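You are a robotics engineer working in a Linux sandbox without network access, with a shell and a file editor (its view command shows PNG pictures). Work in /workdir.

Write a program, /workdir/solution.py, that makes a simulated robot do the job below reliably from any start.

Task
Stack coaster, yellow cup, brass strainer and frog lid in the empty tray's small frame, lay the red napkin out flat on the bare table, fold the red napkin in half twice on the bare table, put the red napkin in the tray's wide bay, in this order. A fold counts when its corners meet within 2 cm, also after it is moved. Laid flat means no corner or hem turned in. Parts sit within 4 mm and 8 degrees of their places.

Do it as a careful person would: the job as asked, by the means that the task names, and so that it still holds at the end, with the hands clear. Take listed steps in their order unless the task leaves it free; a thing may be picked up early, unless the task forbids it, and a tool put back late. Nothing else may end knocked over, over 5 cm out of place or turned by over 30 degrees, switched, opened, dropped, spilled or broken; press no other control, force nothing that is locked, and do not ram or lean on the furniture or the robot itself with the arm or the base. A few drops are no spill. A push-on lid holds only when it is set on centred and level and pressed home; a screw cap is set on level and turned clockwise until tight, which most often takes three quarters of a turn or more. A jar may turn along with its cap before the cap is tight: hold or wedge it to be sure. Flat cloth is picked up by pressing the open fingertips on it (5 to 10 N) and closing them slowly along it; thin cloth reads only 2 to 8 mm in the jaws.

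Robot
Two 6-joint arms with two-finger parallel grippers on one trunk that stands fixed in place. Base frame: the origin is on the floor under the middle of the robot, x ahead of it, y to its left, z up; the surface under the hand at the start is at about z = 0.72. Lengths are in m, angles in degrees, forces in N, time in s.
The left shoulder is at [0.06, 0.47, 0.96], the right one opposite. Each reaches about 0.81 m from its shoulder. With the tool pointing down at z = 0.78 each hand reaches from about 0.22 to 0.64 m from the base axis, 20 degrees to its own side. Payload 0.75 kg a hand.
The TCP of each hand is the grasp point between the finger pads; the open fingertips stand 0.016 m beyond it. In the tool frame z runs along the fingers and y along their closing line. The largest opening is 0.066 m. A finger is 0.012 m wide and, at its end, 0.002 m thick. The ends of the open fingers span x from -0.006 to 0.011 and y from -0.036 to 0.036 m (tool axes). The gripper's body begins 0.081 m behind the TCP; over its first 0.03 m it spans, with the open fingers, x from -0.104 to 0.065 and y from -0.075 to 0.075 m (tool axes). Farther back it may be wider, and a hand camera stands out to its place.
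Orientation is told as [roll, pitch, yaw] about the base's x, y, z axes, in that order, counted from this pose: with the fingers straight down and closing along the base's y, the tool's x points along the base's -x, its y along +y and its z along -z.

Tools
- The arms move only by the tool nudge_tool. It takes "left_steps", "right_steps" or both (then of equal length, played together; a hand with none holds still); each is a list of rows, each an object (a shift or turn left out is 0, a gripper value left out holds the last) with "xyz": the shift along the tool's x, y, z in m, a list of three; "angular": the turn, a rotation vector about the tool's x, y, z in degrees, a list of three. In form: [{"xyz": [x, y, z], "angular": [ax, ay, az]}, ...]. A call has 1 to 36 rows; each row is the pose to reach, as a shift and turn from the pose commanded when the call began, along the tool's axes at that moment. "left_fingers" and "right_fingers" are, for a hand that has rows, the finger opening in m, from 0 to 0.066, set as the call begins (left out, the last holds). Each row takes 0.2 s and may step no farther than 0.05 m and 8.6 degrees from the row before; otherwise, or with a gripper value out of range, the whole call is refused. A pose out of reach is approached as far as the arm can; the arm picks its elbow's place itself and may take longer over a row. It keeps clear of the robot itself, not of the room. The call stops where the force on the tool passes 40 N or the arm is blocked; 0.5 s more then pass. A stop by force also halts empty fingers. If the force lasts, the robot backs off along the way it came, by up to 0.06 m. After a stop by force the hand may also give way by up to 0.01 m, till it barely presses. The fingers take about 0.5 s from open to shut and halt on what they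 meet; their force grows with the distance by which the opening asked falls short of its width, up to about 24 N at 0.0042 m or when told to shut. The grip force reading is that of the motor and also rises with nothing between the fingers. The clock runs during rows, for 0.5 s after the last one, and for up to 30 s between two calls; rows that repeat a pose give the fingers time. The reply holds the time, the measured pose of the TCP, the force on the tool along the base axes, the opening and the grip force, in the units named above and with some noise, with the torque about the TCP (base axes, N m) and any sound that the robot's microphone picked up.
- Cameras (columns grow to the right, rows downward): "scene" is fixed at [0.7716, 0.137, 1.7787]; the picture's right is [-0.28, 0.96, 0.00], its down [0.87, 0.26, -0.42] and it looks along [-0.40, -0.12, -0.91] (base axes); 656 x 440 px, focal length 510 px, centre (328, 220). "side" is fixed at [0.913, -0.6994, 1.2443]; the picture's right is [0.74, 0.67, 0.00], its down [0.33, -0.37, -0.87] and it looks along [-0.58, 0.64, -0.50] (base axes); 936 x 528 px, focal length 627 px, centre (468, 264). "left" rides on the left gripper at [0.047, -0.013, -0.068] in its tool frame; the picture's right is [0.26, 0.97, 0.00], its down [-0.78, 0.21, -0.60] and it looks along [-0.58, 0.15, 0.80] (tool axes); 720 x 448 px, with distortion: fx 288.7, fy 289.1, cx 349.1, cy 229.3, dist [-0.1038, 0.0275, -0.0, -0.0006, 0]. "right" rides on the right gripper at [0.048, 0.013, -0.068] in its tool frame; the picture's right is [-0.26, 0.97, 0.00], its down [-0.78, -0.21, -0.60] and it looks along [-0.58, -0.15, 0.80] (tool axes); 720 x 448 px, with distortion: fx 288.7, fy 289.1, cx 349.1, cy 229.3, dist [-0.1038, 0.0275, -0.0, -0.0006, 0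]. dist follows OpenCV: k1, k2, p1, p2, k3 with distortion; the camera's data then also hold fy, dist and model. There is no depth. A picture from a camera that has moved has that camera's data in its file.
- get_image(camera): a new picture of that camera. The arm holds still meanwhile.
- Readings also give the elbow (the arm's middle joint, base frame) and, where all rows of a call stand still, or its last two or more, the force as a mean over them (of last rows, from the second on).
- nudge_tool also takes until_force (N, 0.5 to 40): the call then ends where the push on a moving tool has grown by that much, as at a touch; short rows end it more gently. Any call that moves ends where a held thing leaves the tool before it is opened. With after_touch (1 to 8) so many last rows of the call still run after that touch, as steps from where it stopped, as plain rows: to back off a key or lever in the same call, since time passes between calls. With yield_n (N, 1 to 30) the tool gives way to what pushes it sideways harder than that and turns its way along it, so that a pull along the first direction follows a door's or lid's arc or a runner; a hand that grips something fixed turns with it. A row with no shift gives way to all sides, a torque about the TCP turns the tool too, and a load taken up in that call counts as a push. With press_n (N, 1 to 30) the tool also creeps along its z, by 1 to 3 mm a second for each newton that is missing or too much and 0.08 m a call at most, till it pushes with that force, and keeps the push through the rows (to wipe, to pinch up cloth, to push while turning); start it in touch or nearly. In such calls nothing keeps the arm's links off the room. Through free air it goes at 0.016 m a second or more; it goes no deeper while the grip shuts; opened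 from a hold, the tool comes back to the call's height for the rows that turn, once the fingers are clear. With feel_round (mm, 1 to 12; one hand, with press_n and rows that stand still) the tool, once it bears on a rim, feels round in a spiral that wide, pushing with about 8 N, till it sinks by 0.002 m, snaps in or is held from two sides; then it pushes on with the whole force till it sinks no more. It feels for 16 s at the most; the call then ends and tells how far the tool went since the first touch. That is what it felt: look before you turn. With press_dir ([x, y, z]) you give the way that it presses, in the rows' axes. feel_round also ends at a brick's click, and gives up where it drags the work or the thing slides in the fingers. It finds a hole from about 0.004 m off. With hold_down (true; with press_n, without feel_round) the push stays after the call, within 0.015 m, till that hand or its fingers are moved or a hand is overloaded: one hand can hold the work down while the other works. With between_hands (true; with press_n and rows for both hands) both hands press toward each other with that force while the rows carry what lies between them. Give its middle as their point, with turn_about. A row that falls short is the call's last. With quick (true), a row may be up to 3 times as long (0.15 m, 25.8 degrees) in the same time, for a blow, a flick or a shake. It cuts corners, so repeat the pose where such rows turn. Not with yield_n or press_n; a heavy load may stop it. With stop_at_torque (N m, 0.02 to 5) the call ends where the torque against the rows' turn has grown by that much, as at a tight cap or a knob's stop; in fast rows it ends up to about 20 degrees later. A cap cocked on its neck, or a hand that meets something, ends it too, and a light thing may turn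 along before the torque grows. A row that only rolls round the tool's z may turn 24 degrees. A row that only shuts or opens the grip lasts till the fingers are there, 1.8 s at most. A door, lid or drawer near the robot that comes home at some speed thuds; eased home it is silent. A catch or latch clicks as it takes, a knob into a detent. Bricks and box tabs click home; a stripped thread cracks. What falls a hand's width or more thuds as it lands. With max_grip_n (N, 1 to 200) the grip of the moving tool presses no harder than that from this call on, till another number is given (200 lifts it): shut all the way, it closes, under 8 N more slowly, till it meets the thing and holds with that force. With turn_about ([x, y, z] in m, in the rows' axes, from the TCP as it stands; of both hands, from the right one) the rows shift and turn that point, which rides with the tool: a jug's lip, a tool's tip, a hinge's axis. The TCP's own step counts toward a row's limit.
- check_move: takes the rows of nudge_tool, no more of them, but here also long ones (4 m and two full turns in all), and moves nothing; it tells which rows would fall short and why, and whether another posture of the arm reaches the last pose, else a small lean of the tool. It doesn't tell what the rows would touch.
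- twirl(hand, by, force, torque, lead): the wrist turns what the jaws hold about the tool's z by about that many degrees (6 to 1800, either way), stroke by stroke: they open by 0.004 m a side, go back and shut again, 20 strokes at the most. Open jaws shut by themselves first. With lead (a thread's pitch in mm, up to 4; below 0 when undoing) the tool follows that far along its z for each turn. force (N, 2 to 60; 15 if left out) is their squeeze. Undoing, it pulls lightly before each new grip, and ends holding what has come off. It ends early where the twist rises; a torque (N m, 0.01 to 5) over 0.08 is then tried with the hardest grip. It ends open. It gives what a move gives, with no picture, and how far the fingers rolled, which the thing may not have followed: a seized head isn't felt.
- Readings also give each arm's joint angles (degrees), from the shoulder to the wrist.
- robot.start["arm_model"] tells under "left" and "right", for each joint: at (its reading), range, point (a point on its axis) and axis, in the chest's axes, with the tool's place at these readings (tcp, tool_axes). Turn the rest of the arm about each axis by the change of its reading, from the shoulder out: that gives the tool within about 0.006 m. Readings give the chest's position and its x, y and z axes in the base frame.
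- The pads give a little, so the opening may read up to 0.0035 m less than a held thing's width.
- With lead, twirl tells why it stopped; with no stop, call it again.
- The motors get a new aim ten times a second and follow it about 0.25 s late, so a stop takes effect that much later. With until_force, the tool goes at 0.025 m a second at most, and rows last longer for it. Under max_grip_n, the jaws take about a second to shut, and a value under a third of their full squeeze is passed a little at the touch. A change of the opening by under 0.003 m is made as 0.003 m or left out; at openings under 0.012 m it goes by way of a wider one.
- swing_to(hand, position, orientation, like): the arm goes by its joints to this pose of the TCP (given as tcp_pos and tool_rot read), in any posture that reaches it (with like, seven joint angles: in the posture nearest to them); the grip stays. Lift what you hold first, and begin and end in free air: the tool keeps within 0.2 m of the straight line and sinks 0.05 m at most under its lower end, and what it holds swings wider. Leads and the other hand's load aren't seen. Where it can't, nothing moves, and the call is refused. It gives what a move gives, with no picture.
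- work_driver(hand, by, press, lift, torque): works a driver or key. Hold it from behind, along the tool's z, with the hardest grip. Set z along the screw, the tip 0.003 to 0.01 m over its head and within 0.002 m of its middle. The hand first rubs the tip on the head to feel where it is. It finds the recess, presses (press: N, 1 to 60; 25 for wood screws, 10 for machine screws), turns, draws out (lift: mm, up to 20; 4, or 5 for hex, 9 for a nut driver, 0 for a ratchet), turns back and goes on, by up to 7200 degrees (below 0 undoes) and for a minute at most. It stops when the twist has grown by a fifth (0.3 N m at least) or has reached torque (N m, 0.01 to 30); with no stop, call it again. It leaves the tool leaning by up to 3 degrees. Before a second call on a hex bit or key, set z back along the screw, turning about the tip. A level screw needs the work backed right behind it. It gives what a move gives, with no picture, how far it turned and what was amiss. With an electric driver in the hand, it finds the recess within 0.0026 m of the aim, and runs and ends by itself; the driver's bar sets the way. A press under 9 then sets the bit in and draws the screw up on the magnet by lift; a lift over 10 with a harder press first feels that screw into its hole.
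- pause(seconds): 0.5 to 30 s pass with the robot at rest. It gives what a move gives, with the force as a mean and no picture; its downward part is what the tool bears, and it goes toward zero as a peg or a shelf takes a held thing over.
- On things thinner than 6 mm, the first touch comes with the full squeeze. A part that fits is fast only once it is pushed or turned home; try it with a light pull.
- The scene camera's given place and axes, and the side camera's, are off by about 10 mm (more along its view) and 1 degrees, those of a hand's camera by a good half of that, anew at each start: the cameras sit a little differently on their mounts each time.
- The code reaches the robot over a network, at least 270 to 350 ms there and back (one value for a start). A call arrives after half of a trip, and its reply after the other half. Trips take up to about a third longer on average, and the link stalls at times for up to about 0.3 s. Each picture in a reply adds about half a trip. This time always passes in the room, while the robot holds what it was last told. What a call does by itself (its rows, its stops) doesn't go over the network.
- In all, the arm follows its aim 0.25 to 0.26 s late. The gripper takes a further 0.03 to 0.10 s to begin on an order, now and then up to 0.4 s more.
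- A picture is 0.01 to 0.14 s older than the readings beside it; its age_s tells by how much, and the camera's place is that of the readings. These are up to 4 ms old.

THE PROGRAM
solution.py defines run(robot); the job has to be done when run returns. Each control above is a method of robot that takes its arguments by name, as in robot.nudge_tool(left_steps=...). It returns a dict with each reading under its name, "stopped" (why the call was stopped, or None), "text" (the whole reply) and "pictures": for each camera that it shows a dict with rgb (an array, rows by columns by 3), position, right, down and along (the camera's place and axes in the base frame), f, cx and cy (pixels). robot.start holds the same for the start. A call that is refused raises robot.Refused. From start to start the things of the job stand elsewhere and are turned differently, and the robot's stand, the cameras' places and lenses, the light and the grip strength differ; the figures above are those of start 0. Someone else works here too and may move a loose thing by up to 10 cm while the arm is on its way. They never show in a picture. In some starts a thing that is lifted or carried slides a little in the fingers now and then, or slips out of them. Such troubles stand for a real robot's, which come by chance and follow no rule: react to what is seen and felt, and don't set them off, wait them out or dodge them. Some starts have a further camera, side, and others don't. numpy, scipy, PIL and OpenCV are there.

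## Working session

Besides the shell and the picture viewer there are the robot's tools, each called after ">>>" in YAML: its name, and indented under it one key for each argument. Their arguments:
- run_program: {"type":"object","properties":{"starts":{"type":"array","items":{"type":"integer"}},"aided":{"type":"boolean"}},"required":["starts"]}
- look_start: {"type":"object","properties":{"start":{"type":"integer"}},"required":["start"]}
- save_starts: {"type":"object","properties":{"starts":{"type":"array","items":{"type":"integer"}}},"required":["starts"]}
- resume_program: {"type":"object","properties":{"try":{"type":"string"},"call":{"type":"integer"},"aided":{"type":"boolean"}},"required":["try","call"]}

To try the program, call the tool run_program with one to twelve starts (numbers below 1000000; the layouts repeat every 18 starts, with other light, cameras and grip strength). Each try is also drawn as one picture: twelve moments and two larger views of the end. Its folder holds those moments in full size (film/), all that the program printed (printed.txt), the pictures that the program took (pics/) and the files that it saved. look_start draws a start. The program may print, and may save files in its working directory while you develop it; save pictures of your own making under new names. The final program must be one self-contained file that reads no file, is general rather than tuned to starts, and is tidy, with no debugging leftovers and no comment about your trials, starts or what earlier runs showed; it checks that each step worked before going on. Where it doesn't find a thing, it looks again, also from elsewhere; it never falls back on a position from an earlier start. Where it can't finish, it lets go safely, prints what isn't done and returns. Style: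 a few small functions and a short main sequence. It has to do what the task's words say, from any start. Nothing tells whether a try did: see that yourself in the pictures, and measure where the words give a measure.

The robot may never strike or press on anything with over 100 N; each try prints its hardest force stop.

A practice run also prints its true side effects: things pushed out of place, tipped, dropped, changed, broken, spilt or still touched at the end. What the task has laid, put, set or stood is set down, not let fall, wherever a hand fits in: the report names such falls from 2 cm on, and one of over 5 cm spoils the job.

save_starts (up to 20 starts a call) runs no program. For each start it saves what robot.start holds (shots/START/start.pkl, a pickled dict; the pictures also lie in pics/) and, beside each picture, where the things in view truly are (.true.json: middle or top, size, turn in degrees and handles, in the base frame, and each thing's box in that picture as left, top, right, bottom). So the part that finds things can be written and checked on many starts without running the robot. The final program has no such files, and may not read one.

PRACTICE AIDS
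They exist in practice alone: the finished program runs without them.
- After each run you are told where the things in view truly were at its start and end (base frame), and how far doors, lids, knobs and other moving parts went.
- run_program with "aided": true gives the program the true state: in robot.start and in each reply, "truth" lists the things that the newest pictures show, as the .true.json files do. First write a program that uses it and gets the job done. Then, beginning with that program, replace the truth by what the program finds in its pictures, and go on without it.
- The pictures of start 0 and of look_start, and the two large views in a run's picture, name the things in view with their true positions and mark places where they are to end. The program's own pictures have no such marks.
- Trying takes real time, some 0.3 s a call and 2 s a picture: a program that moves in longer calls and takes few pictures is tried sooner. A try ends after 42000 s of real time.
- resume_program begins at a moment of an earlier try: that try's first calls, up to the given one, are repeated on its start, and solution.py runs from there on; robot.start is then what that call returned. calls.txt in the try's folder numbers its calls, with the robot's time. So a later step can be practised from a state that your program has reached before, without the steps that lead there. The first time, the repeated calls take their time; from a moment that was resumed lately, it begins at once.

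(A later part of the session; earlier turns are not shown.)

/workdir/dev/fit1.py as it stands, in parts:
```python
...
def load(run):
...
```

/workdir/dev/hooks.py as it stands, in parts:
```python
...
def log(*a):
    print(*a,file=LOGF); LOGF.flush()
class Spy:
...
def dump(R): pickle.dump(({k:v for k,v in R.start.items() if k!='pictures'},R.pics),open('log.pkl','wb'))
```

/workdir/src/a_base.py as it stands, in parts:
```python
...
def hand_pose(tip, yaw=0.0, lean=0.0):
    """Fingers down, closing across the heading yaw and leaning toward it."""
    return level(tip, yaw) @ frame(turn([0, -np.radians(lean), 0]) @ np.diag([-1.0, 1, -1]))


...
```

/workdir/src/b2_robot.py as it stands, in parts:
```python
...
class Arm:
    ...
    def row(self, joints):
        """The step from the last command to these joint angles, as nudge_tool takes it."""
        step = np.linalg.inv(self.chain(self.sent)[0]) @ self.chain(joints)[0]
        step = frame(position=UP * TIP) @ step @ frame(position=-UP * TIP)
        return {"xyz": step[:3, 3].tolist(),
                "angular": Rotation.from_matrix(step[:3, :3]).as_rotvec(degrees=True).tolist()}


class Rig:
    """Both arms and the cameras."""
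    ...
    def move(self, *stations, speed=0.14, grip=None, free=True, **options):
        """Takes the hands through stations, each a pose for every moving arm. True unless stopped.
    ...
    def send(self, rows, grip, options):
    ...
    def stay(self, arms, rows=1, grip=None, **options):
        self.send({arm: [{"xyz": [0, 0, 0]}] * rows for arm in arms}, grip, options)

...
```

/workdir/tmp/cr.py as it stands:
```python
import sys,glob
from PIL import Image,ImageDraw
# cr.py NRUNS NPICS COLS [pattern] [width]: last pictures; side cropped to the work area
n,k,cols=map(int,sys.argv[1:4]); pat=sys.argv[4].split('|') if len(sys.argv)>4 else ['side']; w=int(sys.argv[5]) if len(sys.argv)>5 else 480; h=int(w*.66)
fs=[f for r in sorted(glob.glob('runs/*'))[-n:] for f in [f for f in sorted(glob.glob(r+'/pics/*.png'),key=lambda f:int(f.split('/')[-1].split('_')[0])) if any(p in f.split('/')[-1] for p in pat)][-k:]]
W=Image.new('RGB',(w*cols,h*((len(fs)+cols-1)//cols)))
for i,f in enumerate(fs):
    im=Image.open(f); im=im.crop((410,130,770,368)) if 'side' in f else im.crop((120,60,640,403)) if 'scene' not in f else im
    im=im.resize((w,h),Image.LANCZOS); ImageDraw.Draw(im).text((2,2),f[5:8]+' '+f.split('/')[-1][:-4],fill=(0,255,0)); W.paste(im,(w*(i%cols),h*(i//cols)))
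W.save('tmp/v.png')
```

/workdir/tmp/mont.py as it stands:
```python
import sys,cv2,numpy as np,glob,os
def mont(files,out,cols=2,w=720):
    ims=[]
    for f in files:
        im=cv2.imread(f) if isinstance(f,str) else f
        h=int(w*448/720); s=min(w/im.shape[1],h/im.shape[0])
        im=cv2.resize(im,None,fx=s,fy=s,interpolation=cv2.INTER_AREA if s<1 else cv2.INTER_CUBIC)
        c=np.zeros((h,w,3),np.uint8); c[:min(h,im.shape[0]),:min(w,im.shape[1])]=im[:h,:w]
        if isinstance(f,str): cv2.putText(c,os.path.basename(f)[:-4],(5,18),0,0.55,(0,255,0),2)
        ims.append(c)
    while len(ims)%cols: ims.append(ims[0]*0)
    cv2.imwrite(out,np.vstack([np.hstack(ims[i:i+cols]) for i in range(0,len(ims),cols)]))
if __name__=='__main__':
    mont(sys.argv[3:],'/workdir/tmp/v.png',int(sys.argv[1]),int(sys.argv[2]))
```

```bash
cd /workdir; sed -n '/RES take coaster True/,/RES seated/p' runs/070_start0/dev.txt | head -70 | cut -c1-260
```

```text
RES take coaster True l -106 -10 0.0532 34
   ease 0.0 ['hd0 t10>176']
#35 t=79.0 rt=84 32 {} l:[0.3967, 0.2279, 0.783][-1.0, 9.9, 3.3] F[5.6, -3.4, -5.7] w0.0532  
   miss l [3.5 0.7 2.9]
#36 t=80.0 rt=85 1 {} l:[0.3951, 0.2272, 0.7796][-0.9, 11.0, 2.4] F[-6.9, 4.4, 1.3] w0.0532  
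   miss l [1.5 0.2 2.5]
#37 pic {'camera': 'left'}
RES   inhand [0.8, 1.5, -0.2] [0.1 0.3 0.7] vs true [0.3, 0.3, 1.3]
#38 t=81.9 rt=89 2 {} l:[0.393, 0.2263, 0.7667][-1.0, 10.7, 2.4] F[1.2, -0.8, 2.8] w0.0532  
   miss l [ 0.2  0.7 -0.7]
#39 pic {'camera': 'left'}
RES   inhand [-0.4, 1.2, 2.5] [ 0.1  5.1 -0.1] vs true [-0.2, 1.3, 3.9]
#40 t=83.7 rt=92 2 {} l:[0.3905, 0.2246, 0.7622][-0.7, 5.7, 2.8] F[8.1, -4.6, -6.4] w0.0532  
   miss l [-0.8 -0.7 -0.8]
#41 t=84.7 rt=93 1 {} l:[0.3923, 0.2266, 0.7627][-0.9, 5.3, 2.6] F[8.0, -6.1, -5.0] w0.0532  
   miss l [ 1.1  1.2 -0.3]
#42 t=85.8 rt=94 1 {} l:[0.3908, 0.2221, 0.7661][-0.8, 5.6, 2.0] F[-0.9, 1.5, -5.4] w0.0532  
   miss l [-0.4 -3.1  3.1]
#43 t=87.2 rt=96 3 {} l:[0.3931, 0.2268, 0.7525][-1.5, 5.2, 3.0] F[1.6, -0.7, 11.8] w0.0532  
   miss l [1.7 1.1 2.4]
#44 t=104.3 rt=115 3 {'press_n': 3, 'press_dir': [-0.0714361093597145, 0.001674497669988861, 0.997443772017802], 'feel_round': 4} l:[0.386, 0.2264, 0.7475][-1.5, 5.2, 3.1] F[8.2, -1.8, 7.5] w0.0532  ['left_mean force: [0.99, -0.43, 6.73]', 'right_mean force: [
#45 t=105.5 rt=116 1 {'left_fingers': 0.066} l:[0.3852, 0.2273, 0.7484][-1.4, 5.2, 3.8] F[4.9, -0.7, 7.5] w0.0653  ['left_mean force: [5.54, -0.73, 8.05]', 'right_mean force: [0.64, 0.91, -0.51]']
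#46 t=107.2 rt=117 4 {} l:[0.3786, 0.2248, 0.797][-1.0, 5.6, 4.0] F[1.0, -0.1, -6.1] w0.0659  
   miss l [-6.  -1.8 -1.1]
RES set True 0 [-5.4, 0.5, -2.6]
   ease 0.0 ['hd-82 t0>0']
#47 t=113.3 rt=121 26 {} l:[0.3829, 0.2374, 0.8393][-1.7, -1.3, -79.7] F[5.8, -4.7, -4.6] w0.0659  
   miss l [-0.6  0.2  0.7]
#48 pic {'camera': 'left'}
   ease 0.0 ['hd-2 t0>0']
#49 t=119.9 rt=126 26 {} l:[0.3719, 0.2233, 0.839][-2.0, 1.0, 1.1] F[6.0, -5.1, -3.1] w0.0659  
   miss l [-1.6 -3.3  0.4]
#50 pic {'camera': 'left'}
RES seated False [-5.9, -2.6, 1.5] [-0.5  0.2  0. ] TRUE [-2, 1, 0] 0 0.0
RES take coaster True l 0 5 0.0532 60
   ease 0.0 ['hd0 t5>4']
#61 t=134.0 rt=140 3 {} l:[0.3847, 0.2264, 0.7768][-1.1, -4.3, 3.8] F[-6.7, 3.9, 1.7] w0.0532  
   miss l [3.  0.  1.2]
#62 t=135.0 rt=141 1 {} l:[0.3806, 0.2263, 0.7726][-1.2, -4.0, 3.5] F[0.5, -0.2, 2.1] w0.0532  
   miss l [-1.3 -0.1 -0.1]
#63 pic {'camera': 'left'}
RES   inhand [0.0, -1.8, 0.5] [-0.3 -3.5 -0.2] vs true [-4.2, -4.4, 3.4]
#64 t=136.6 rt=143 1 {} l:[0.3841, 0.2293, 0.7628][-0.4, -0.4, 3.7] F[-6.2, 3.9, 1.5] w0.0532  
   miss l [1.  2.  0.1]
#65 pic {'camera': 'left'}
RES   inhand [0.4, -0.6, -1.4] [0.2 3.6 0.1] vs true [-4.6, -5.1, 3.7]
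#66 t=138.2 rt=145 1 {} l:[0.3796, 0.2265, 0.7604][-0.9, -3.7, 3.8] F[6.5, -5.2, -7.4] w0.0532  
   miss l [-2.  -2.4 -1.3]
#67 t=139.3 rt=147 1 {} l:[0.3839, 0.2312, 0.762][-0.9, -4.2, 3.4] F[6.7, -5.7, -6.9] w0.0532  
   miss l [2.5 2.3 0.4]
#68 t=140.3 rt=148 1 {} l:[0.3782, 0.2279, 0.7614][-0.8, -3.7, 4.1] F[-0.3, 0.1, 1.4] w0.0532  
   miss l [-3.4 -0.9 -0.3]
#69 t=141.8 rt=149 3 {} l:[0.3861, 0.2281, 0.7531][-1.1, -4.4, 3.5] F[-6.6, 4.1, 9.4] w0.0532  
   miss l [ 4.6 -1.   4.4]
#70 t=154.2 rt=164 3 {'press_n': 3, 'press_dir': [0.09607240008447984, -0.0030303606234993894, 0.9953697357547595], 'feel_round': 4} l:[0.3848, 0.2238, 0.7482][-1.0, -4.7, 3.5] F[0.1, -0.7, 3.5] w0.0532 stopped in row 3 (left hand): it sank and bears again, or
#71 t=155.4 rt=165 1 {'left_fingers': 0.066} l:[0.3855, 0.2249, 0.748][-1.1, -4.6, 3.6] F[0.6, -0.4, 0.5] w0.0659  ['left_mean force: [0.77, -0.25, 1.25]', 'right_mean force: [0.2, 0.42, -0.08]']
#72 t=157.1 rt=167 4 {} l:[0.3829, 0.2255, 0.7993][-1.2, -4.1, 3.9] F[0.9, 0.0, -5.9] w0.0659  
   miss l [-2.   1.4  1.7]
RES set True 0 [3.3, -5.5, -0.5]
   ease 0.0 ['hd-82 t0>0']
#73 t=163.2 rt=171 26 {} l:[0.3811, 0.2359, 0.8378][-1.5, -1.5, -79.1] F[0.4, -0.9, -5.0] w0.0659  
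   miss l [-2.3 -1.5 -0.8]
#74 pic {'camera': 'left'}
   ease 0.0 ['hd-2 t0>0']
#75 t=168.1 rt=175 18 {} l:[0.3746, 0.2253, 0.8406][-1.7, 1.2, 0.3] F[4.0, -2.9, -4.3] w0.0659  
   miss l [ 1.1 -1.1  2. ]
#76 pic {'camera': 'left'}
RES seated False [2.7, -2.7, 4.4] [-0.8 -0.9 -0.3] TRUE [7, 2, 0] 3 0.0
RES take coaster True l 0 5 0.0532 84
   ease 0.0 ['hd-0 t5>9']
```

```bash
cd /workdir && cat tmp/lib.py; cat r.sh; cat build.sh; ls runs/070_start0/pics | tr '\n' ' '
```

```text
import sys; sys.path.insert(0,"/workdir/tmp")
import pickle,sys,json,glob,time
for f in sorted(glob.glob('/workdir/src/*.py')): exec(compile(open(f).read(),f,'exec'))
np.set_printoptions(precision=3,suppress=True,linewidth=200)
def truth(n):
    T={}
    for f in glob.glob(f'/workdir/shots/{n}/pics/*.true.json'):
        for t in json.load(open(f))['things']: T[t['name']]=t
    return T
def startof(n): return pickle.load(open(f'/workdir/shots/{n}/start.pkl','rb'))
def furnish(room,T):
    t=np.array(T['guest tray']['centre']); d=T['bamboo dish']
    room.put('tray',t,[.095,.14,.008]); room.put('stack',[t[0],t[1]-.0915,.775],[.026,.026,.055])
    room.put('dish',d['centre'],[.086,.086,.011],d['yaw']); room.put('crate',[t[0]+.115+.2,t[1]+.04+.2,.875],[.2,.2,.155])
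NAMES={'guest tray':TRAY,'bamboo dish':DISH,'wooden coaster':COASTER,'yellow guest cup':CUP,'brass strainer':STRAINER,'frog lid':LID}
def tpose(t):
    return level([*t['centre'][:2],t['foot_top_z'][0] if 'foot_top_z' in t else TABLE],t['yaw']+90)
def draw(view,things,im=None,s=1):
    im=cv2.resize(view.rgb[...,::-1].copy(),None,fx=s,fy=s,interpolation=cv2.INTER_CUBIC) if im is None else im
    for th in things:
        p=view.project(apply(th.pose,th.hull))
        if np.abs(p).max()<3000: cv2.polylines(im,[cv2.convexHull(((p+.5)*s*16-8).astype(np.int32))],True,(0,255,0),1,cv2.LINE_AA,4)
    return im
from mont import mont
from PIL import Image
class Fake:
    def __init__(s,start): s.start=start
def loadrun(run):
    start,P=pickle.load(open(run+'/log.pkl','rb')); rig=Rig(Fake(start)); V=[]; T={t['name']:t for t in start.get('truth',[])}
    F=sorted([f for f in glob.glob(run+'/pics/*.png') if '/000_' not in f],key=lambda f:int(f.split('/')[-1].split('_')[0]))[-len(P):]
    for (n,cam,last,pic,tr),f in zip(P,F):
        for a in rig.arms: a.note(last)
        T.update({t['name']:t for t in tr or []})
        m=rig.stand if cam=='scene' else getattr(rig,cam,None)
        if m is None: continue
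        v=View({**pic,'rgb':np.array(Image.open(f).convert('RGB'))},m,[a for a in rig.arms if a is not m]); v.n=n; v.f=f; v.T=dict(T); V.append(v)
    return rig,V,T
#!/bin/sh
cd /workdir; for r in $(ls -d runs/* | tail -$1); do echo $r; grep -E "^RES|Error|Trouble|blocked|out of reach" $r/dev.txt $r/printed.txt -h | cut -c1-240; done; python3 tmp/cr.py "$@"
#!/bin/sh
# usage: build.sh [dev main]; without argument: the final program
cd /workdir
if [ -n "$1" ]; then cat src/*.py dev/hooks.py "$@" > solution.py; else cat src/*.py > solution.py; fi
python3 -m py_compile solution.py && wc -l solution.py
000_left.json 000_left.png 000_right.json 000_right.png 000_scene.json 000_scene.png 000_side.json 000_side.png 002_scene.json 002_scene.png 005_left.json 005_left.png 006_right.json 006_right.png 008_left.json 008_left.png 009_right.json 009_right.png 012_left.json 012_left.png 013_right.json 013_right.png 016_left.json 016_left.png 017_right.json 017_right.png 020_left.json 020_left.png 021_right.json 021_right.png 024_left.json 024_left.png 025_right.json 025_right.png 028_left.json 028_left.png 029_right.json 029_right.png 034_left.json 034_left.png 036_left.json 036_left.png 048_left.json 048_left.png 050_left.json 050_left.png 062_left.json 062_left.png 065_left.json 065_left.png 067_left.json 067_left.png 069_left.json 069_left.png 080_left.json 080_left.png 082_left.json 082_left.png 094_left.json 094_left.png 096_left.json 096_left.png 098_left.json 098_left.png 101_left.json 101_left.png 108_left.json 108_left.png 111_left.json 111_left.png 121_left.json 121_left.png 124_left.json 124_left.png 126_left.json 126_left.png 128_scene.json 128_scene.png 130_left.json 130_left.png 132_left.json 132_left.png 141_scene.json 141_scene.png 143_left.json 143_left.png 145_left.json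 145_left.png 155_left.json 155_left.png 157_left.json 157_left.png 167_left.json 167_left.png 170_left.json 170_left.png 
```

```bash
cd /workdir && head -c 1500 runs/070_start0/calls.txt; echo; python3 tmp/mont.py 2 720 runs/070_start0/pics/036_left.png runs/070_start0/pics/048_left.png runs/070_start0/pics/050_left.png runs/070_start0/pics/062_left.png runs/070_start0/pics/065_left.png runs/070_start0/pics/067_left.png
```

```text
1 4.4 s nudge_tool
2 4.7 s get_image
3 10.3 s nudge_tool
4 10.7 s get_image
5 11.2 s get_image
6 14.6 s nudge_tool
7 15.0 s get_image
8 15.5 s get_image
9 19.4 s nudge_tool
10 19.7 s get_image
11 20.3 s get_image
12 25.8 s nudge_tool
13 26.1 s get_image
14 26.6 s get_image
15 33.0 s nudge_tool
16 33.4 s get_image
17 33.9 s get_image
18 39.1 s nudge_tool
19 39.5 s get_image
20 40.0 s get_image
21 44.6 s nudge_tool
22 45.0 s get_image
23 45.5 s get_image
24 55.3 s nudge_tool
25 60.8 s nudge_tool
26 61.1 s get_image
27 63.0 s nudge_tool
28 63.3 s get_image
29 65.0 s nudge_tool
30 66.1 s nudge_tool
31 67.2 s nudge_tool
32 68.5 s nudge_tool
33 70.1 s nudge_tool
34 71.4 s nudge_tool
35 79.0 s nudge_tool
36 80.0 s nudge_tool
37 80.3 s get_image
38 81.9 s nudge_tool
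39 82.3 s get_image
40 83.7 s nudge_tool
41 84.7 s nudge_tool
42 85.8 s nudge_tool
43 87.2 s nudge_tool
44 104.3 s nudge_tool
45 105.5 s nudge_tool
46 107.2 s nudge_tool
47 113.3 s nudge_tool
48 113.7 s get_image
49 119.9 s nudge_tool
50 120.3 s get_image
51 122.2 s nudge_tool
52 122.5 s get_image
53 124.4 s nudge_tool
54 124.8 s get_image
55 126.4 s nudge_tool
56 127.4 s nudge_tool
57 128.5 s nudge_tool
58 129.6 s nudge_tool
59 131.2 s nudge_tool
60 132.5 s nudge_tool
61 134.0 s nudge_tool
62 135.0 s nudge_tool
63 135.4 s get_image
64 136.6 s nudge_tool
65 136.9 s get_image
66 138.2 s nudge_tool
67 139.3 s nudge_tool
68 140.3 s nudge_tool
69 141.8 s nudge_tool
70 154.2 s nudge_tool
71 155.4 s nudge_tool
72 157.1 s nudge_
```

View /workdir/tmp/v.png

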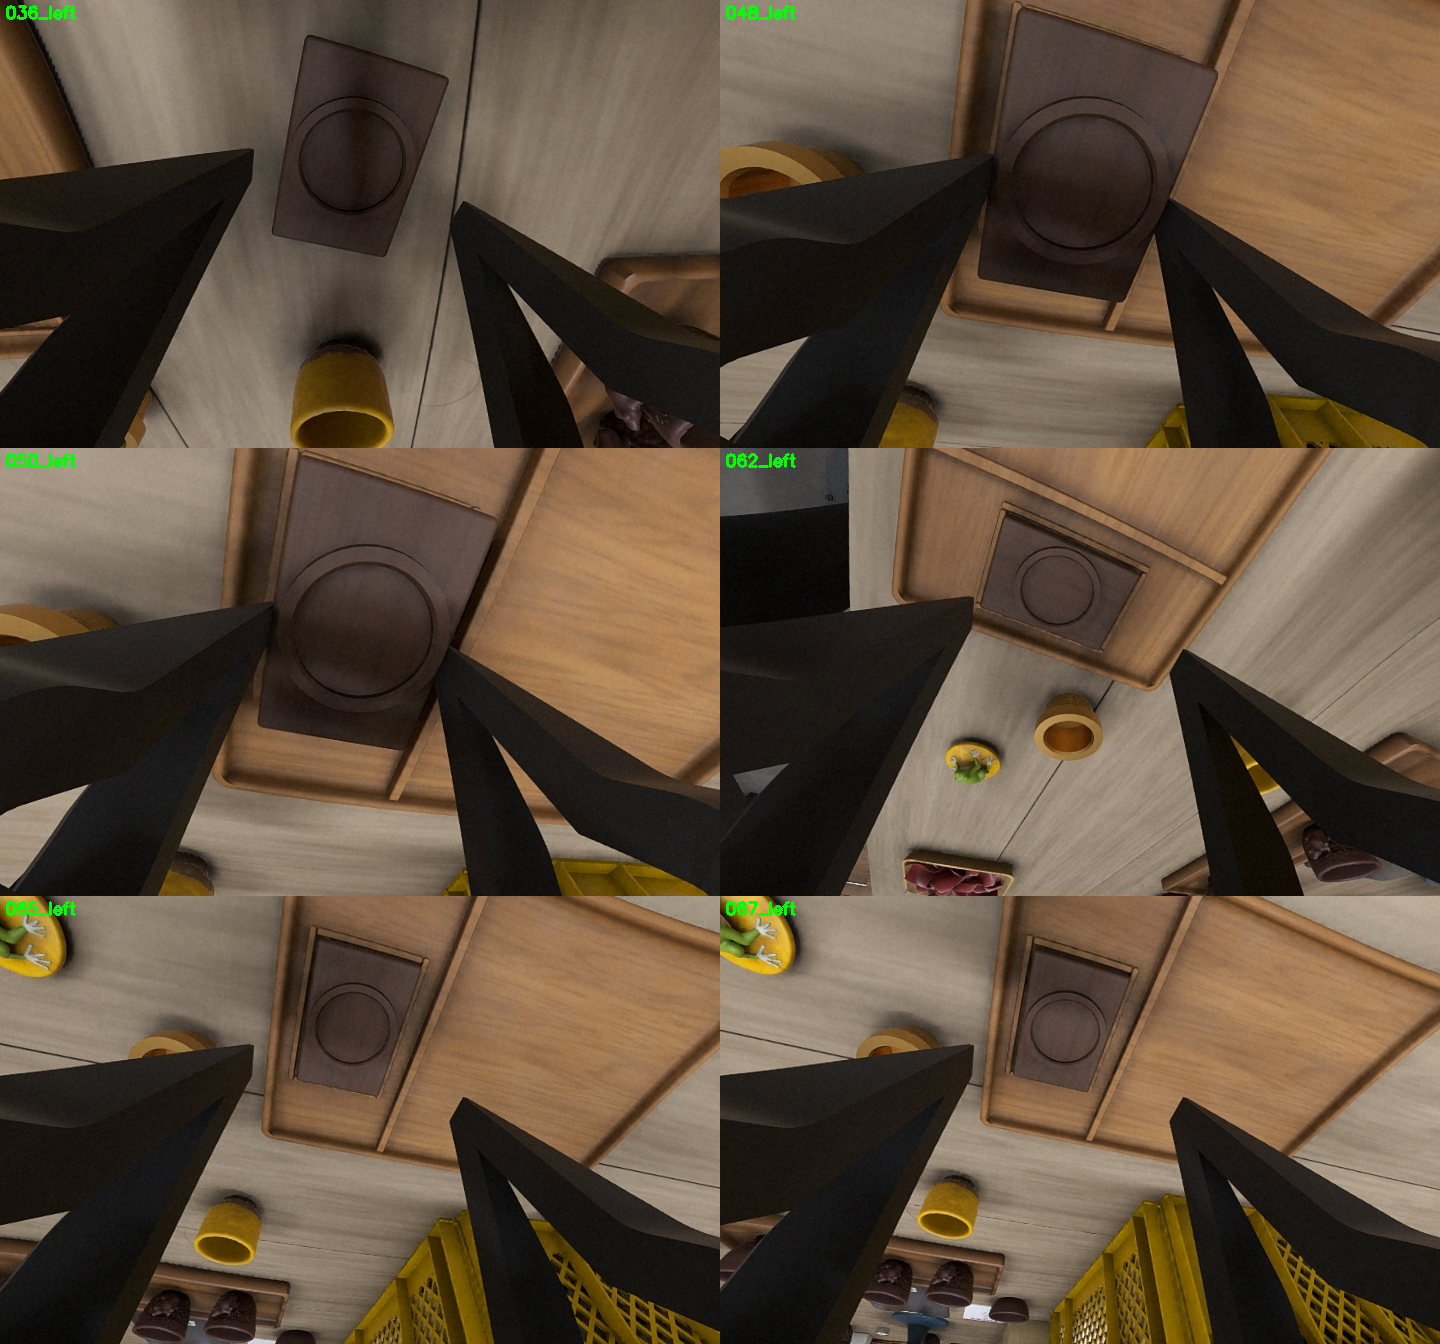

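```bash
cd /workdir
cat > dev/x9.py <<'E'
def run(robot):
    R=Spy(robot); rig=Rig(R); rng=np.random.default_rng(1); L=[]
    G={rig.left:hand_pose([.385,.2,.83],0,5),rig.right:hand_pose([.42,-.15,.83],40,25)}
    for a in rig.arms: a.cmd=a.sent.copy()
    rig.move(G,free=False)
    base={a:a.sent.copy() for a in rig.arms}
    for k in range(60):
        amp=np.radians([1.5,.6,.25][k//20]); rows={}; T={}
        for a in rig.arms:
            T[a]=(base[a] if k<40 else a.sent)+rng.uniform(-1,1,6)*amp*(1 if k<20 else 2); n=1 if k%2 else 3
            rows[a]=[a.row(a.sent+(T[a]-a.sent)*(i+1)/n) for i in range(n)]
        rig.send(rows,None,{})
        for a in rig.arms: a.sent=T[a]
        L.append([(a.sent.copy(),a.joints.copy()) for a in rig.arms])
    for k in range(3):
        rig.stay(rig.arms,3); L.append([(a.sent.copy(),a.joints.copy()) for a in rig.arms])
    pickle.dump(L,open('fr.pkl','wb'))
E
./build.sh dev/x9.py
```

```text
1154 solution.py
```

>>> run_program:
  starts: [0,1,4]

```text
start 0: the program ran to its end; ended at 84 s after 64 calls; force stops 0; side effects: none; picture: runs/071_start0/film.png
truly, at the start (base frame, m): wooden coaster middle [0.597, 0.286, 0.728], turned 164.0 degrees; yellow guest cup middle [0.587, 0.156, 0.745], turned 103.0 degrees; brass strainer middle [0.428, 0.124, 0.736], turned 94.0 degrees; frog lid middle [0.366, 0.035, 0.737], turned -45.0 degrees; red napkin middle [0.399, -0.296, 0.738], its own corners [[0.318, -0.228, 0.749], [0.323, -0.365, 0.748], [0.481, -0.365, 0.725], [0.466, -0.215, 0.73]], 31% lying open; bare table top [0.493, 0.04, 0.72], turned -90.0 degrees; tray's wide bay top [0.385, 0.364, 0.726], turned -90.0 degrees; guest tray middle [0.385, 0.32, 0.728], turned -90.0 degrees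; bamboo dish middle [0.401, -0.297, 0.731], turned -86.0 degrees; spare wooden slat middle [0.692, 0.385, 0.886], turned -90.0 degrees; white-rimmed tasting cup middle [0.795, 0.153, 0.754], turned -160.0 degrees
truly, at the end (base frame, m): wooden coaster middle [0.597, 0.286, 0.728], turned 164.0 degrees; yellow guest cup middle [0.587, 0.156, 0.745], turned 103.0 degrees; brass strainer middle [0.428, 0.124, 0.736], turned 94.0 degrees; frog lid middle [0.366, 0.035, 0.737], turned -45.0 degrees; red napkin middle [0.399, -0.296, 0.738], its own corners [[0.318, -0.228, 0.749], [0.323, -0.365, 0.748], [0.481, -0.365, 0.725], [0.466, -0.215, 0.73]], 31% lying open; bare table top [0.493, 0.04, 0.72], turned -90.0 degrees; tray's wide bay top [0.385, 0.364, 0.726], turned -90.0 degrees; guest tray middle [0.385, 0.32, 0.728], turned -90.0 degrees; bamboo dish middle [0.401, -0.297, 0.731], turned -86.0 degrees; spare wooden slat middle [0.692, 0.385, 0.886], turned -90.0 degrees; box lid middle [0.62, -0.53, 0.806], turned -85.0 degrees; moss-glazed tasting cup middle [0.799, -0.031, 0.754], turned 150.0 degrees; black tasting cup middle [0.824, -0.13, 0.756], turned 125.0 degrees; gift box middle [0.62, -0.53, 0.768], turned -85.0 degrees; tea serving jug middle [0.813, -0.269, 0.764], turned -130.0 degrees; white tea cup middle [0.702, 0.458, 0.872], turned 145.0 degrees

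start 1: the program ran to its end; ended at 83 s after 64 calls; force stops 0; side effects: none; picture: runs/071_start1/film.png
truly, at the start (base frame, m): wooden coaster middle [0.575, 0.3, 0.728], turned -81.0 degrees; yellow guest cup middle [0.564, 0.192, 0.745], turned -87.0 degrees; brass strainer middle [0.48, 0.098, 0.736], turned -136.0 degrees; frog lid middle [0.374, 0.106, 0.737], turned -177.0 degrees; red napkin middle [0.407, -0.265, 0.738], its own corners [[0.317, -0.209, 0.749], [0.343, -0.345, 0.748], [0.499, -0.321, 0.725], [0.462, -0.175, 0.73]], 31% lying open; bare table top [0.493, 0.04, 0.72], turned -90.0 degrees; tray's wide bay top [0.385, 0.364, 0.726], turned -90.0 degrees; bamboo dish middle [0.41, -0.265, 0.731], turned -77.0 degrees; guest tray middle [0.385, 0.32, 0.728], turned -90.0 degrees; spare wooden slat middle [0.692, 0.385, 0.886], turned -90.0 degrees; white tea cup middle [0.702, 0.458, 0.872], turned 145.0 degrees
truly, at the end (base frame, m): wooden coaster middle [0.575, 0.3, 0.728], turned -81.0 degrees; yellow guest cup middle [0.564, 0.192, 0.745], turned -87.0 degrees; brass strainer middle [0.48, 0.098, 0.736], turned -136.0 degrees; frog lid middle [0.374, 0.106, 0.737], turned -177.0 degrees; red napkin middle [0.407, -0.265, 0.738], its own corners [[0.317, -0.209, 0.749], [0.343, -0.345, 0.748], [0.499, -0.321, 0.725], [0.462, -0.175, 0.73]], 31% lying open; bare table top [0.493, 0.04, 0.72], turned -90.0 degrees; tray's wide bay top [0.385, 0.364, 0.726], turned -90.0 degrees; bamboo dish middle [0.41, -0.265, 0.731], turned -77.0 degrees; guest tray middle [0.385, 0.32, 0.728], turned -90.0 degrees; spare wooden slat middle [0.692, 0.385, 0.886], turned -90.0 degrees; box lid middle [0.62,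 -0.53, 0.806], turned -85.0 degrees; moss-glazed tasting cup middle [0.799, -0.031, 0.754], turned 150.0 degrees; black tasting cup middle [0.824, -0.13, 0.756], turned 125.0 degrees; tea serving jug middle [0.813, -0.269, 0.764], turned -130.0 degrees; gift box middle [0.62, -0.53, 0.768], turned -85.0 degrees; white tea cup middle [0.702, 0.458, 0.872], turned 145.0 degrees

start 4: the program ran to its end; ended at 81 s after 64 calls; force stops 0; side effects: none; picture: runs/071_start4/film.png
truly, at the start (base frame, m): wooden coaster middle [0.579, 0.25, 0.728], turned 118.0 degrees; yellow guest cup middle [0.596, 0.135, 0.745], turned -98.0 degrees; brass strainer middle [0.511, 0.093, 0.736], turned 33.0 degrees; frog lid middle [0.367, -0.012, 0.737], turned 26.0 degrees; red napkin middle [0.424, -0.329, 0.738], its own corners [[0.364, -0.242, 0.749], [0.333, -0.376, 0.748], [0.486, -0.417, 0.725], [0.511, -0.268, 0.73]], 31% lying open; bare table top [0.493, 0.04, 0.72], turned -90.0 degrees; tray's wide bay top [0.385, 0.364, 0.726], turned -90.0 degrees; guest tray middle [0.385, 0.32, 0.728], turned -90.0 degrees; bamboo dish middle [0.427, -0.33, 0.731], turned -101.0 degrees; spare wooden slat middle [0.692, 0.385, 0.886], turned -90.0 degrees; white tea cup middle [0.702, 0.458, 0.872], turned 145.0 degrees
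truly, at the end (base frame, m): wooden coaster middle [0.579, 0.25, 0.728], turned 118.0 degrees; yellow guest cup middle [0.596, 0.135, 0.745], turned -98.0 degrees; brass strainer middle [0.511, 0.093, 0.736], turned 33.0 degrees; frog lid middle [0.367, -0.012, 0.737], turned 26.0 degrees; red napkin middle [0.424, -0.329, 0.738], its own corners [[0.364, -0.242, 0.749], [0.333, -0.376, 0.748], [0.486, -0.417, 0.725], [0.511, -0.268, 0.73]], 31% lying open; bare table top [0.493, 0.04, 0.72], turned -90.0 degrees; tray's wide bay top [0.385, 0.364, 0.726], turned -90.0 degrees; guest tray middle [0.385, 0.32, 0.728], turned -90.0 degrees; bamboo dish middle [0.427, -0.33, 0.731], turned -101.0 degrees; spare wooden slat middle [0.692, 0.385, 0.886], turned -90.0 degrees; box lid middle [0.62, -0.53, 0.806], turned -85.0 degrees; gift box middle [0.62, -0.53, 0.768], turned -85.0 degrees; moss-glazed tasting cup middle [0.799, -0.031, 0.754], turned 150.0 degrees; white tea cup middle [0.702, 0.458, 0.872], turned 145.0 degrees; black tasting cup middle [0.824, -0.13, 0.756], turned 125.0 degrees; tea serving jug middle [0.813, -0.269, 0.764], turned -130.0 degrees
```

```bash
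cd /workdir && python3 -c "import matplotlib" ; cat > tmp/fr.py <<'E'
import pickle,numpy as np,cv2
np.set_printoptions(precision=2,suppress=True,linewidth=200)
im=np.full((6*200,6*260,3),255,np.uint8)
for r,s in enumerate((0,1,4)):
    L=np.degrees(np.array(pickle.load(open(f'runs/071_start{s}/fr.pkl','rb'))))
    for a in range(2):
        c,q=L[:,a,0],L[:,a,1]
        for j in range(6):
            x=c[1:,j]-q[:-1,j]; y=c[1:,j]-q[1:,j]
            o=np.array([j*260+130,(r*2+a)*200+100])
            cv2.line(im,(o[0]-120,o[1]),(o[0]+120,o[1]),(200,200,200)); cv2.line(im,(o[0],o[1]-95),(o[0],o[1]+95),(200,200,200))
            for v in(-1,-.5,.5,1): cv2.line(im,(o[0]-120,int(o[1]-v*80)),(o[0]+120,int(o[1]-v*80)),(235,235,235))
            for k,(u,v) in enumerate(zip(x,y)): cv2.circle(im,(int(o[0]+np.clip(u,-3,3)*40),int(o[1]-v*80)),2,(255,0,0) if k%2 else (0,0,255),-1)
cv2.imwrite('tmp/v.png',im)
E
python3 tmp/fr.py
```

```text
Traceback (most recent call last):
  File "<string>", line 1, in <module>
    import matplotlib
ModuleNotFoundError: No module named 'matplotlib'
```

View /workdir/tmp/v.png

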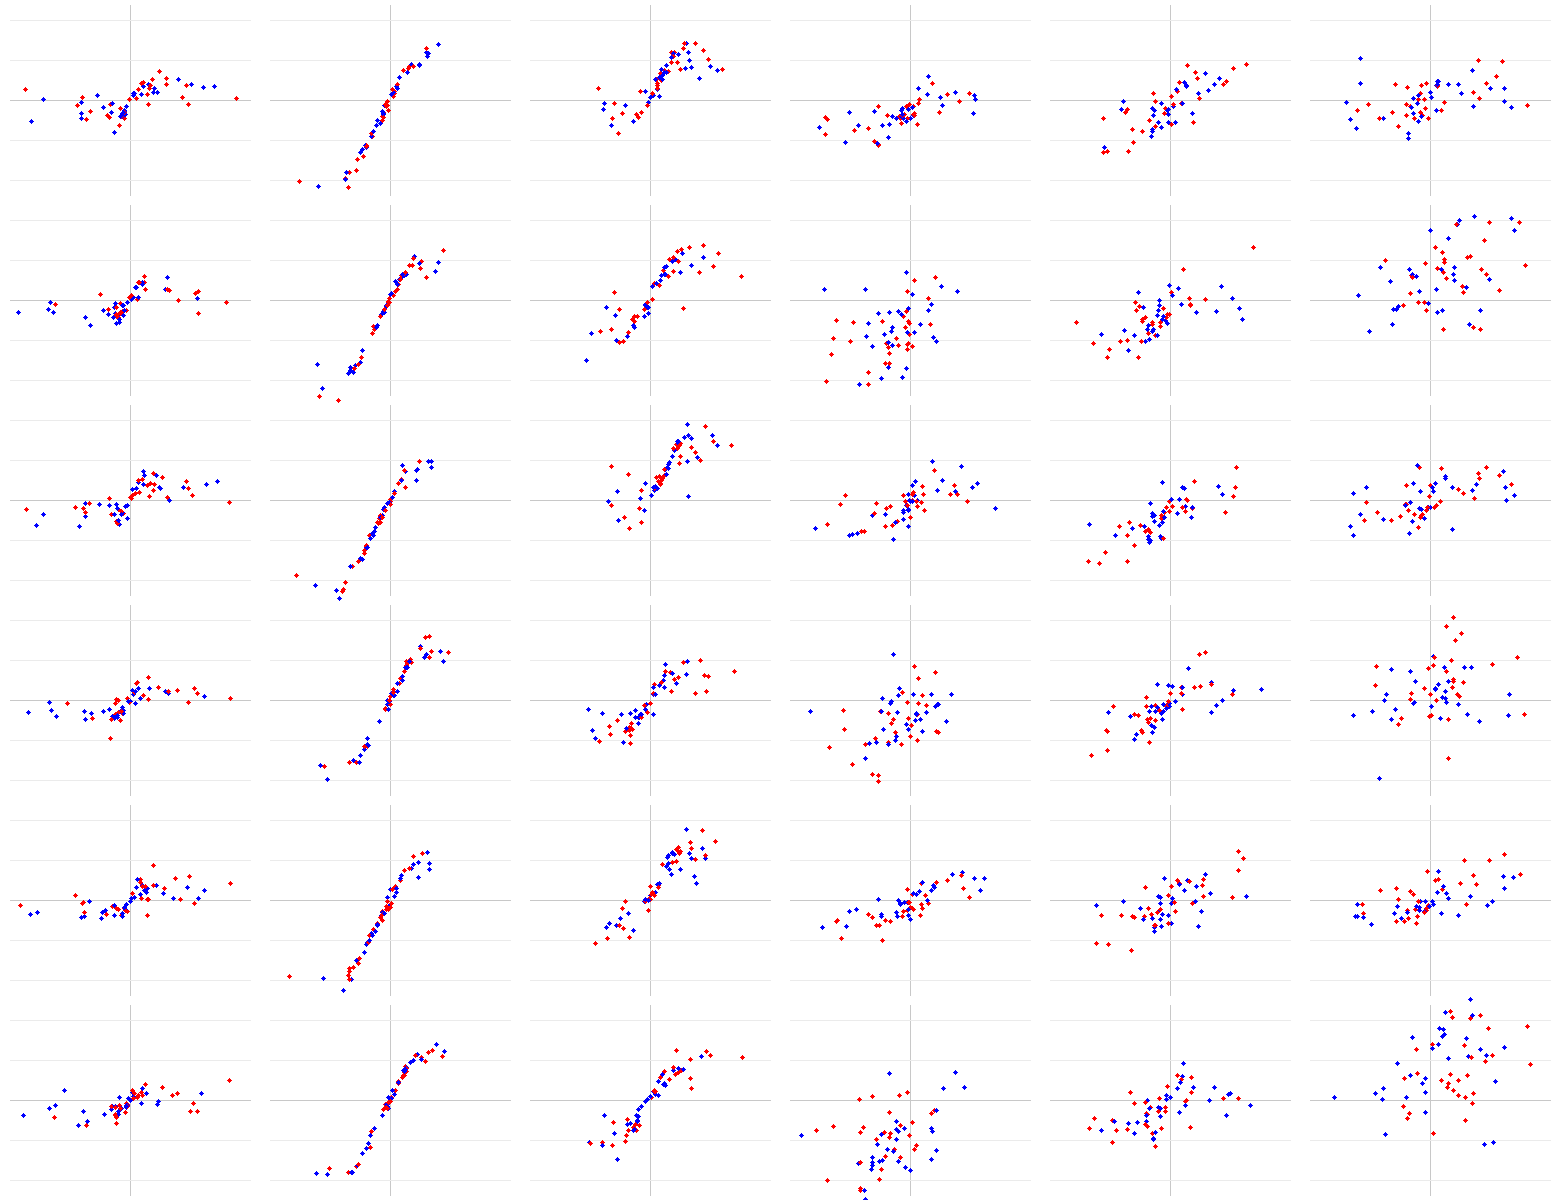

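```bash
cd /workdir && tail -4 runs/071_start0/dev.txt | cut -c1-200; tail -3 runs/071_start4/dev.txt | cut -c1-200; python3 - <<'E'
import pickle,numpy as np
np.set_printoptions(precision=3,suppress=True,linewidth=200)
for s in (0,1,4):
    L=np.degrees(np.array(pickle.load(open(f'runs/071_start{s}/fr.pkl','rb'))))
    print(L[-4:,0,1]-L[-1,0,0])
start,P=pickle.load(open('runs/070_start0/log.pkl','rb'))
for p in P[15:20]: print(p[0],p[1],p[2]['left_tcp_pos'],p[2]['left_tool_rot'],p[2]['left_joint angles'],p[3])
E
```

```text
#61 t=79.2 rt=54 1 {} l:[0.3605, 0.2095, 0.8252][3.5, -0.5, -2.1] F[3.2, -1.6, -2.9] w0.0659 r:[0.4136, -0.1719, 0.8202][0.0, -22.8, 37.3] F[-4.8, -4.3, 0.6] w0.0659  
#62 t=80.6 rt=54 3 {} l:[0.3606, 0.2097, 0.8252][3.5, -0.5, -2.1] F[1.7, -2.5, -2.1] w0.0659 r:[0.414, -0.172, 0.8203][-0.1, -22.8, 37.2] F[-4.9, -4.4, -0.3] w0.0659  ['left_mean force: [1.83, -2.27, 
#63 t=82.1 rt=55 3 {} l:[0.3605, 0.2098, 0.8253][3.5, -0.5, -2.1] F[1.3, -1.3, -2.2] w0.0659 r:[0.4143, -0.1722, 0.8205][-0.1, -22.8, 37.2] F[-4.8, -3.5, 1.0] w0.0659  ['left_mean force: [2.12, -2.06,
#64 t=83.6 rt=57 3 {} l:[0.3605, 0.2099, 0.8254][3.5, -0.5, -2.1] F[1.7, -1.5, -1.6] w0.0659 r:[0.4144, -0.1722, 0.8205][-0.1, -22.9, 37.2] F[-4.1, -2.3, 0.4] w0.0659  ['left_mean force: [1.73, -1.58,
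#62 t=77.9 rt=55 3 {} l:[0.3622, 0.2092, 0.8248][3.3, -0.9, -1.9] F[3.0, -4.0, -1.1] w0.066 r:[0.4135, -0.1717, 0.8203][0.2, -23.1, 37.5] F[-4.5, -3.8, 0.7] w0.066  ['left_mean force: [4.05, -3.83, -1
#63 t=79.3 rt=56 3 {} l:[0.3618, 0.2094, 0.8248][3.3, -0.9, -1.9] F[3.1, -2.7, -1.9] w0.066 r:[0.4137, -0.1716, 0.8204][0.2, -23.1, 37.4] F[-3.9, -2.9, 0.4] w0.066  ['left_mean force: [3.31, -3.36, -1
#64 t=80.7 rt=57 3 {} l:[0.3616, 0.2096, 0.8247][3.3, -0.8, -1.9] F[3.3, -3.7, -1.8] w0.066 r:[0.4138, -0.1715, 0.8205][0.2, -23.1, 37.4] F[-4.6, -2.4, 1.0] w0.066  ['left_mean force: [3.26, -3.23, -1
[[ 0.194  0.459 -0.592  0.189  0.285 -0.152]
 [ 0.163  0.45  -0.576  0.188  0.277 -0.181]
 [ 0.162  0.418 -0.544  0.188  0.278 -0.182]
 [ 0.152  0.396 -0.532  0.187  0.286 -0.192]]
[[ 0.271  0.585 -0.711  0.025  0.142  0.137]
 [ 0.308  0.6   -0.731 -0.065  0.218  0.228]
 [ 0.297  0.569 -0.678 -0.066  0.195  0.219]
 [ 0.255  0.597 -0.728  0.018  0.287  0.118]]
[[ 0.108  0.505 -0.608  0.129 -0.234  0.023]
 [ 0.113  0.502 -0.574  0.035 -0.198  0.087]
 [ 0.13   0.439 -0.465  0.033 -0.243  0.108]
 [ 0.096  0.448 -0.457  0.117 -0.188  0.018]]
26 left [0.598, 0.2837, 0.836] [-0.7, 6.5, -104.1] [21.3, 54.4, 0.0, 45.6, -6.5, 81.6, -81.8] {'position': array([0.596, 0.324, 0.907]), 'right': array([1.   , 0.014, 0.01 ]), 'down': array([ 0.007, -0.867,  0.499]), 'along': array([ 0.016, -0.499, -0.867]), 'f': 288.7, 'cx': 349.1, 'cy': 229.3, 'fy': 289.1, 'dist': array([-0.104,  0.028, -0.   , -0.001,  0.   ]), 'model': 'radial', 'age_s': 0.021}
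28 left [0.5951, 0.2805, 0.7776] [-0.1, 7.1, -104.4] [22.0, 57.9, 0.0, 50.1, -7.4, 73.2, -80.2] {'position': array([0.594, 0.32 , 0.85 ]), 'right': array([1.   , 0.008, 0.028]), 'down': array([-0.007, -0.87 ,  0.494]), 'along': array([ 0.028, -0.494, -0.869]), 'f': 288.7, 'cx': 349.1, 'cy': 229.3, 'fy': 289.1, 'dist': array([-0.104,  0.028, -0.   , -0.001,  0.   ]), 'model': 'radial', 'age_s': 0.031}
37 left [0.3951, 0.2272, 0.7796] [-0.9, 11.0, 2.4] [32.6, 34.2, 0.0, 97.4, 8.4, 57.2, 29.9] {'position': array([0.363, 0.213, 0.855]), 'right': array([-0.297,  0.954,  0.035]), 'down': array([0.865, 0.253, 0.433]), 'along': array([ 0.405,  0.158, -0.901]), 'f': 288.7, 'cx': 349.1, 'cy': 229.3, 'fy': 289.1, 'dist': array([-0.104,  0.028, -0.   , -0.001,  0.   ]), 'model': 'radial', 'age_s': 0.024}
39 left [0.393, 0.2263, 0.7667] [-1.0, 10.7, 2.4] [32.8, 35.5, 0.0, 98.0, 8.5, 55.0, 29.9] {'position': array([0.36 , 0.213, 0.842]), 'right': array([-0.297,  0.954,  0.033]), 'down': array([0.863, 0.253, 0.438]), 'along': array([ 0.409,  0.159, -0.898]), 'f': 288.7, 'cx': 349.1, 'cy': 229.3, 'fy': 289.1, 'dist': array([-0.104,  0.028, -0.   , -0.001,  0.   ]), 'model': 'radial', 'age_s': 0.021}
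48 left [0.3829, 0.2374, 0.8393] [-1.7, -1.3, -79.7] [34.7, 20.4, 0.0, 106.9, 2.6, 53.1, -46.6] {'position': array([0.365, 0.283, 0.906]), 'right': array([ 0.904,  0.426, -0.035]), 'down': array([ 0.359, -0.71 ,  0.606]), 'along': array([ 0.233, -0.56 , -0.795]), 'f': 288.7, 'cx': 349.1, 'cy': 229.3, 'fy': 289.1, 'dist': array([-0.104,  0.028, -0.   , -0.001,  0.   ]), 'model': 'radial', 'age_s': 0.023}
```

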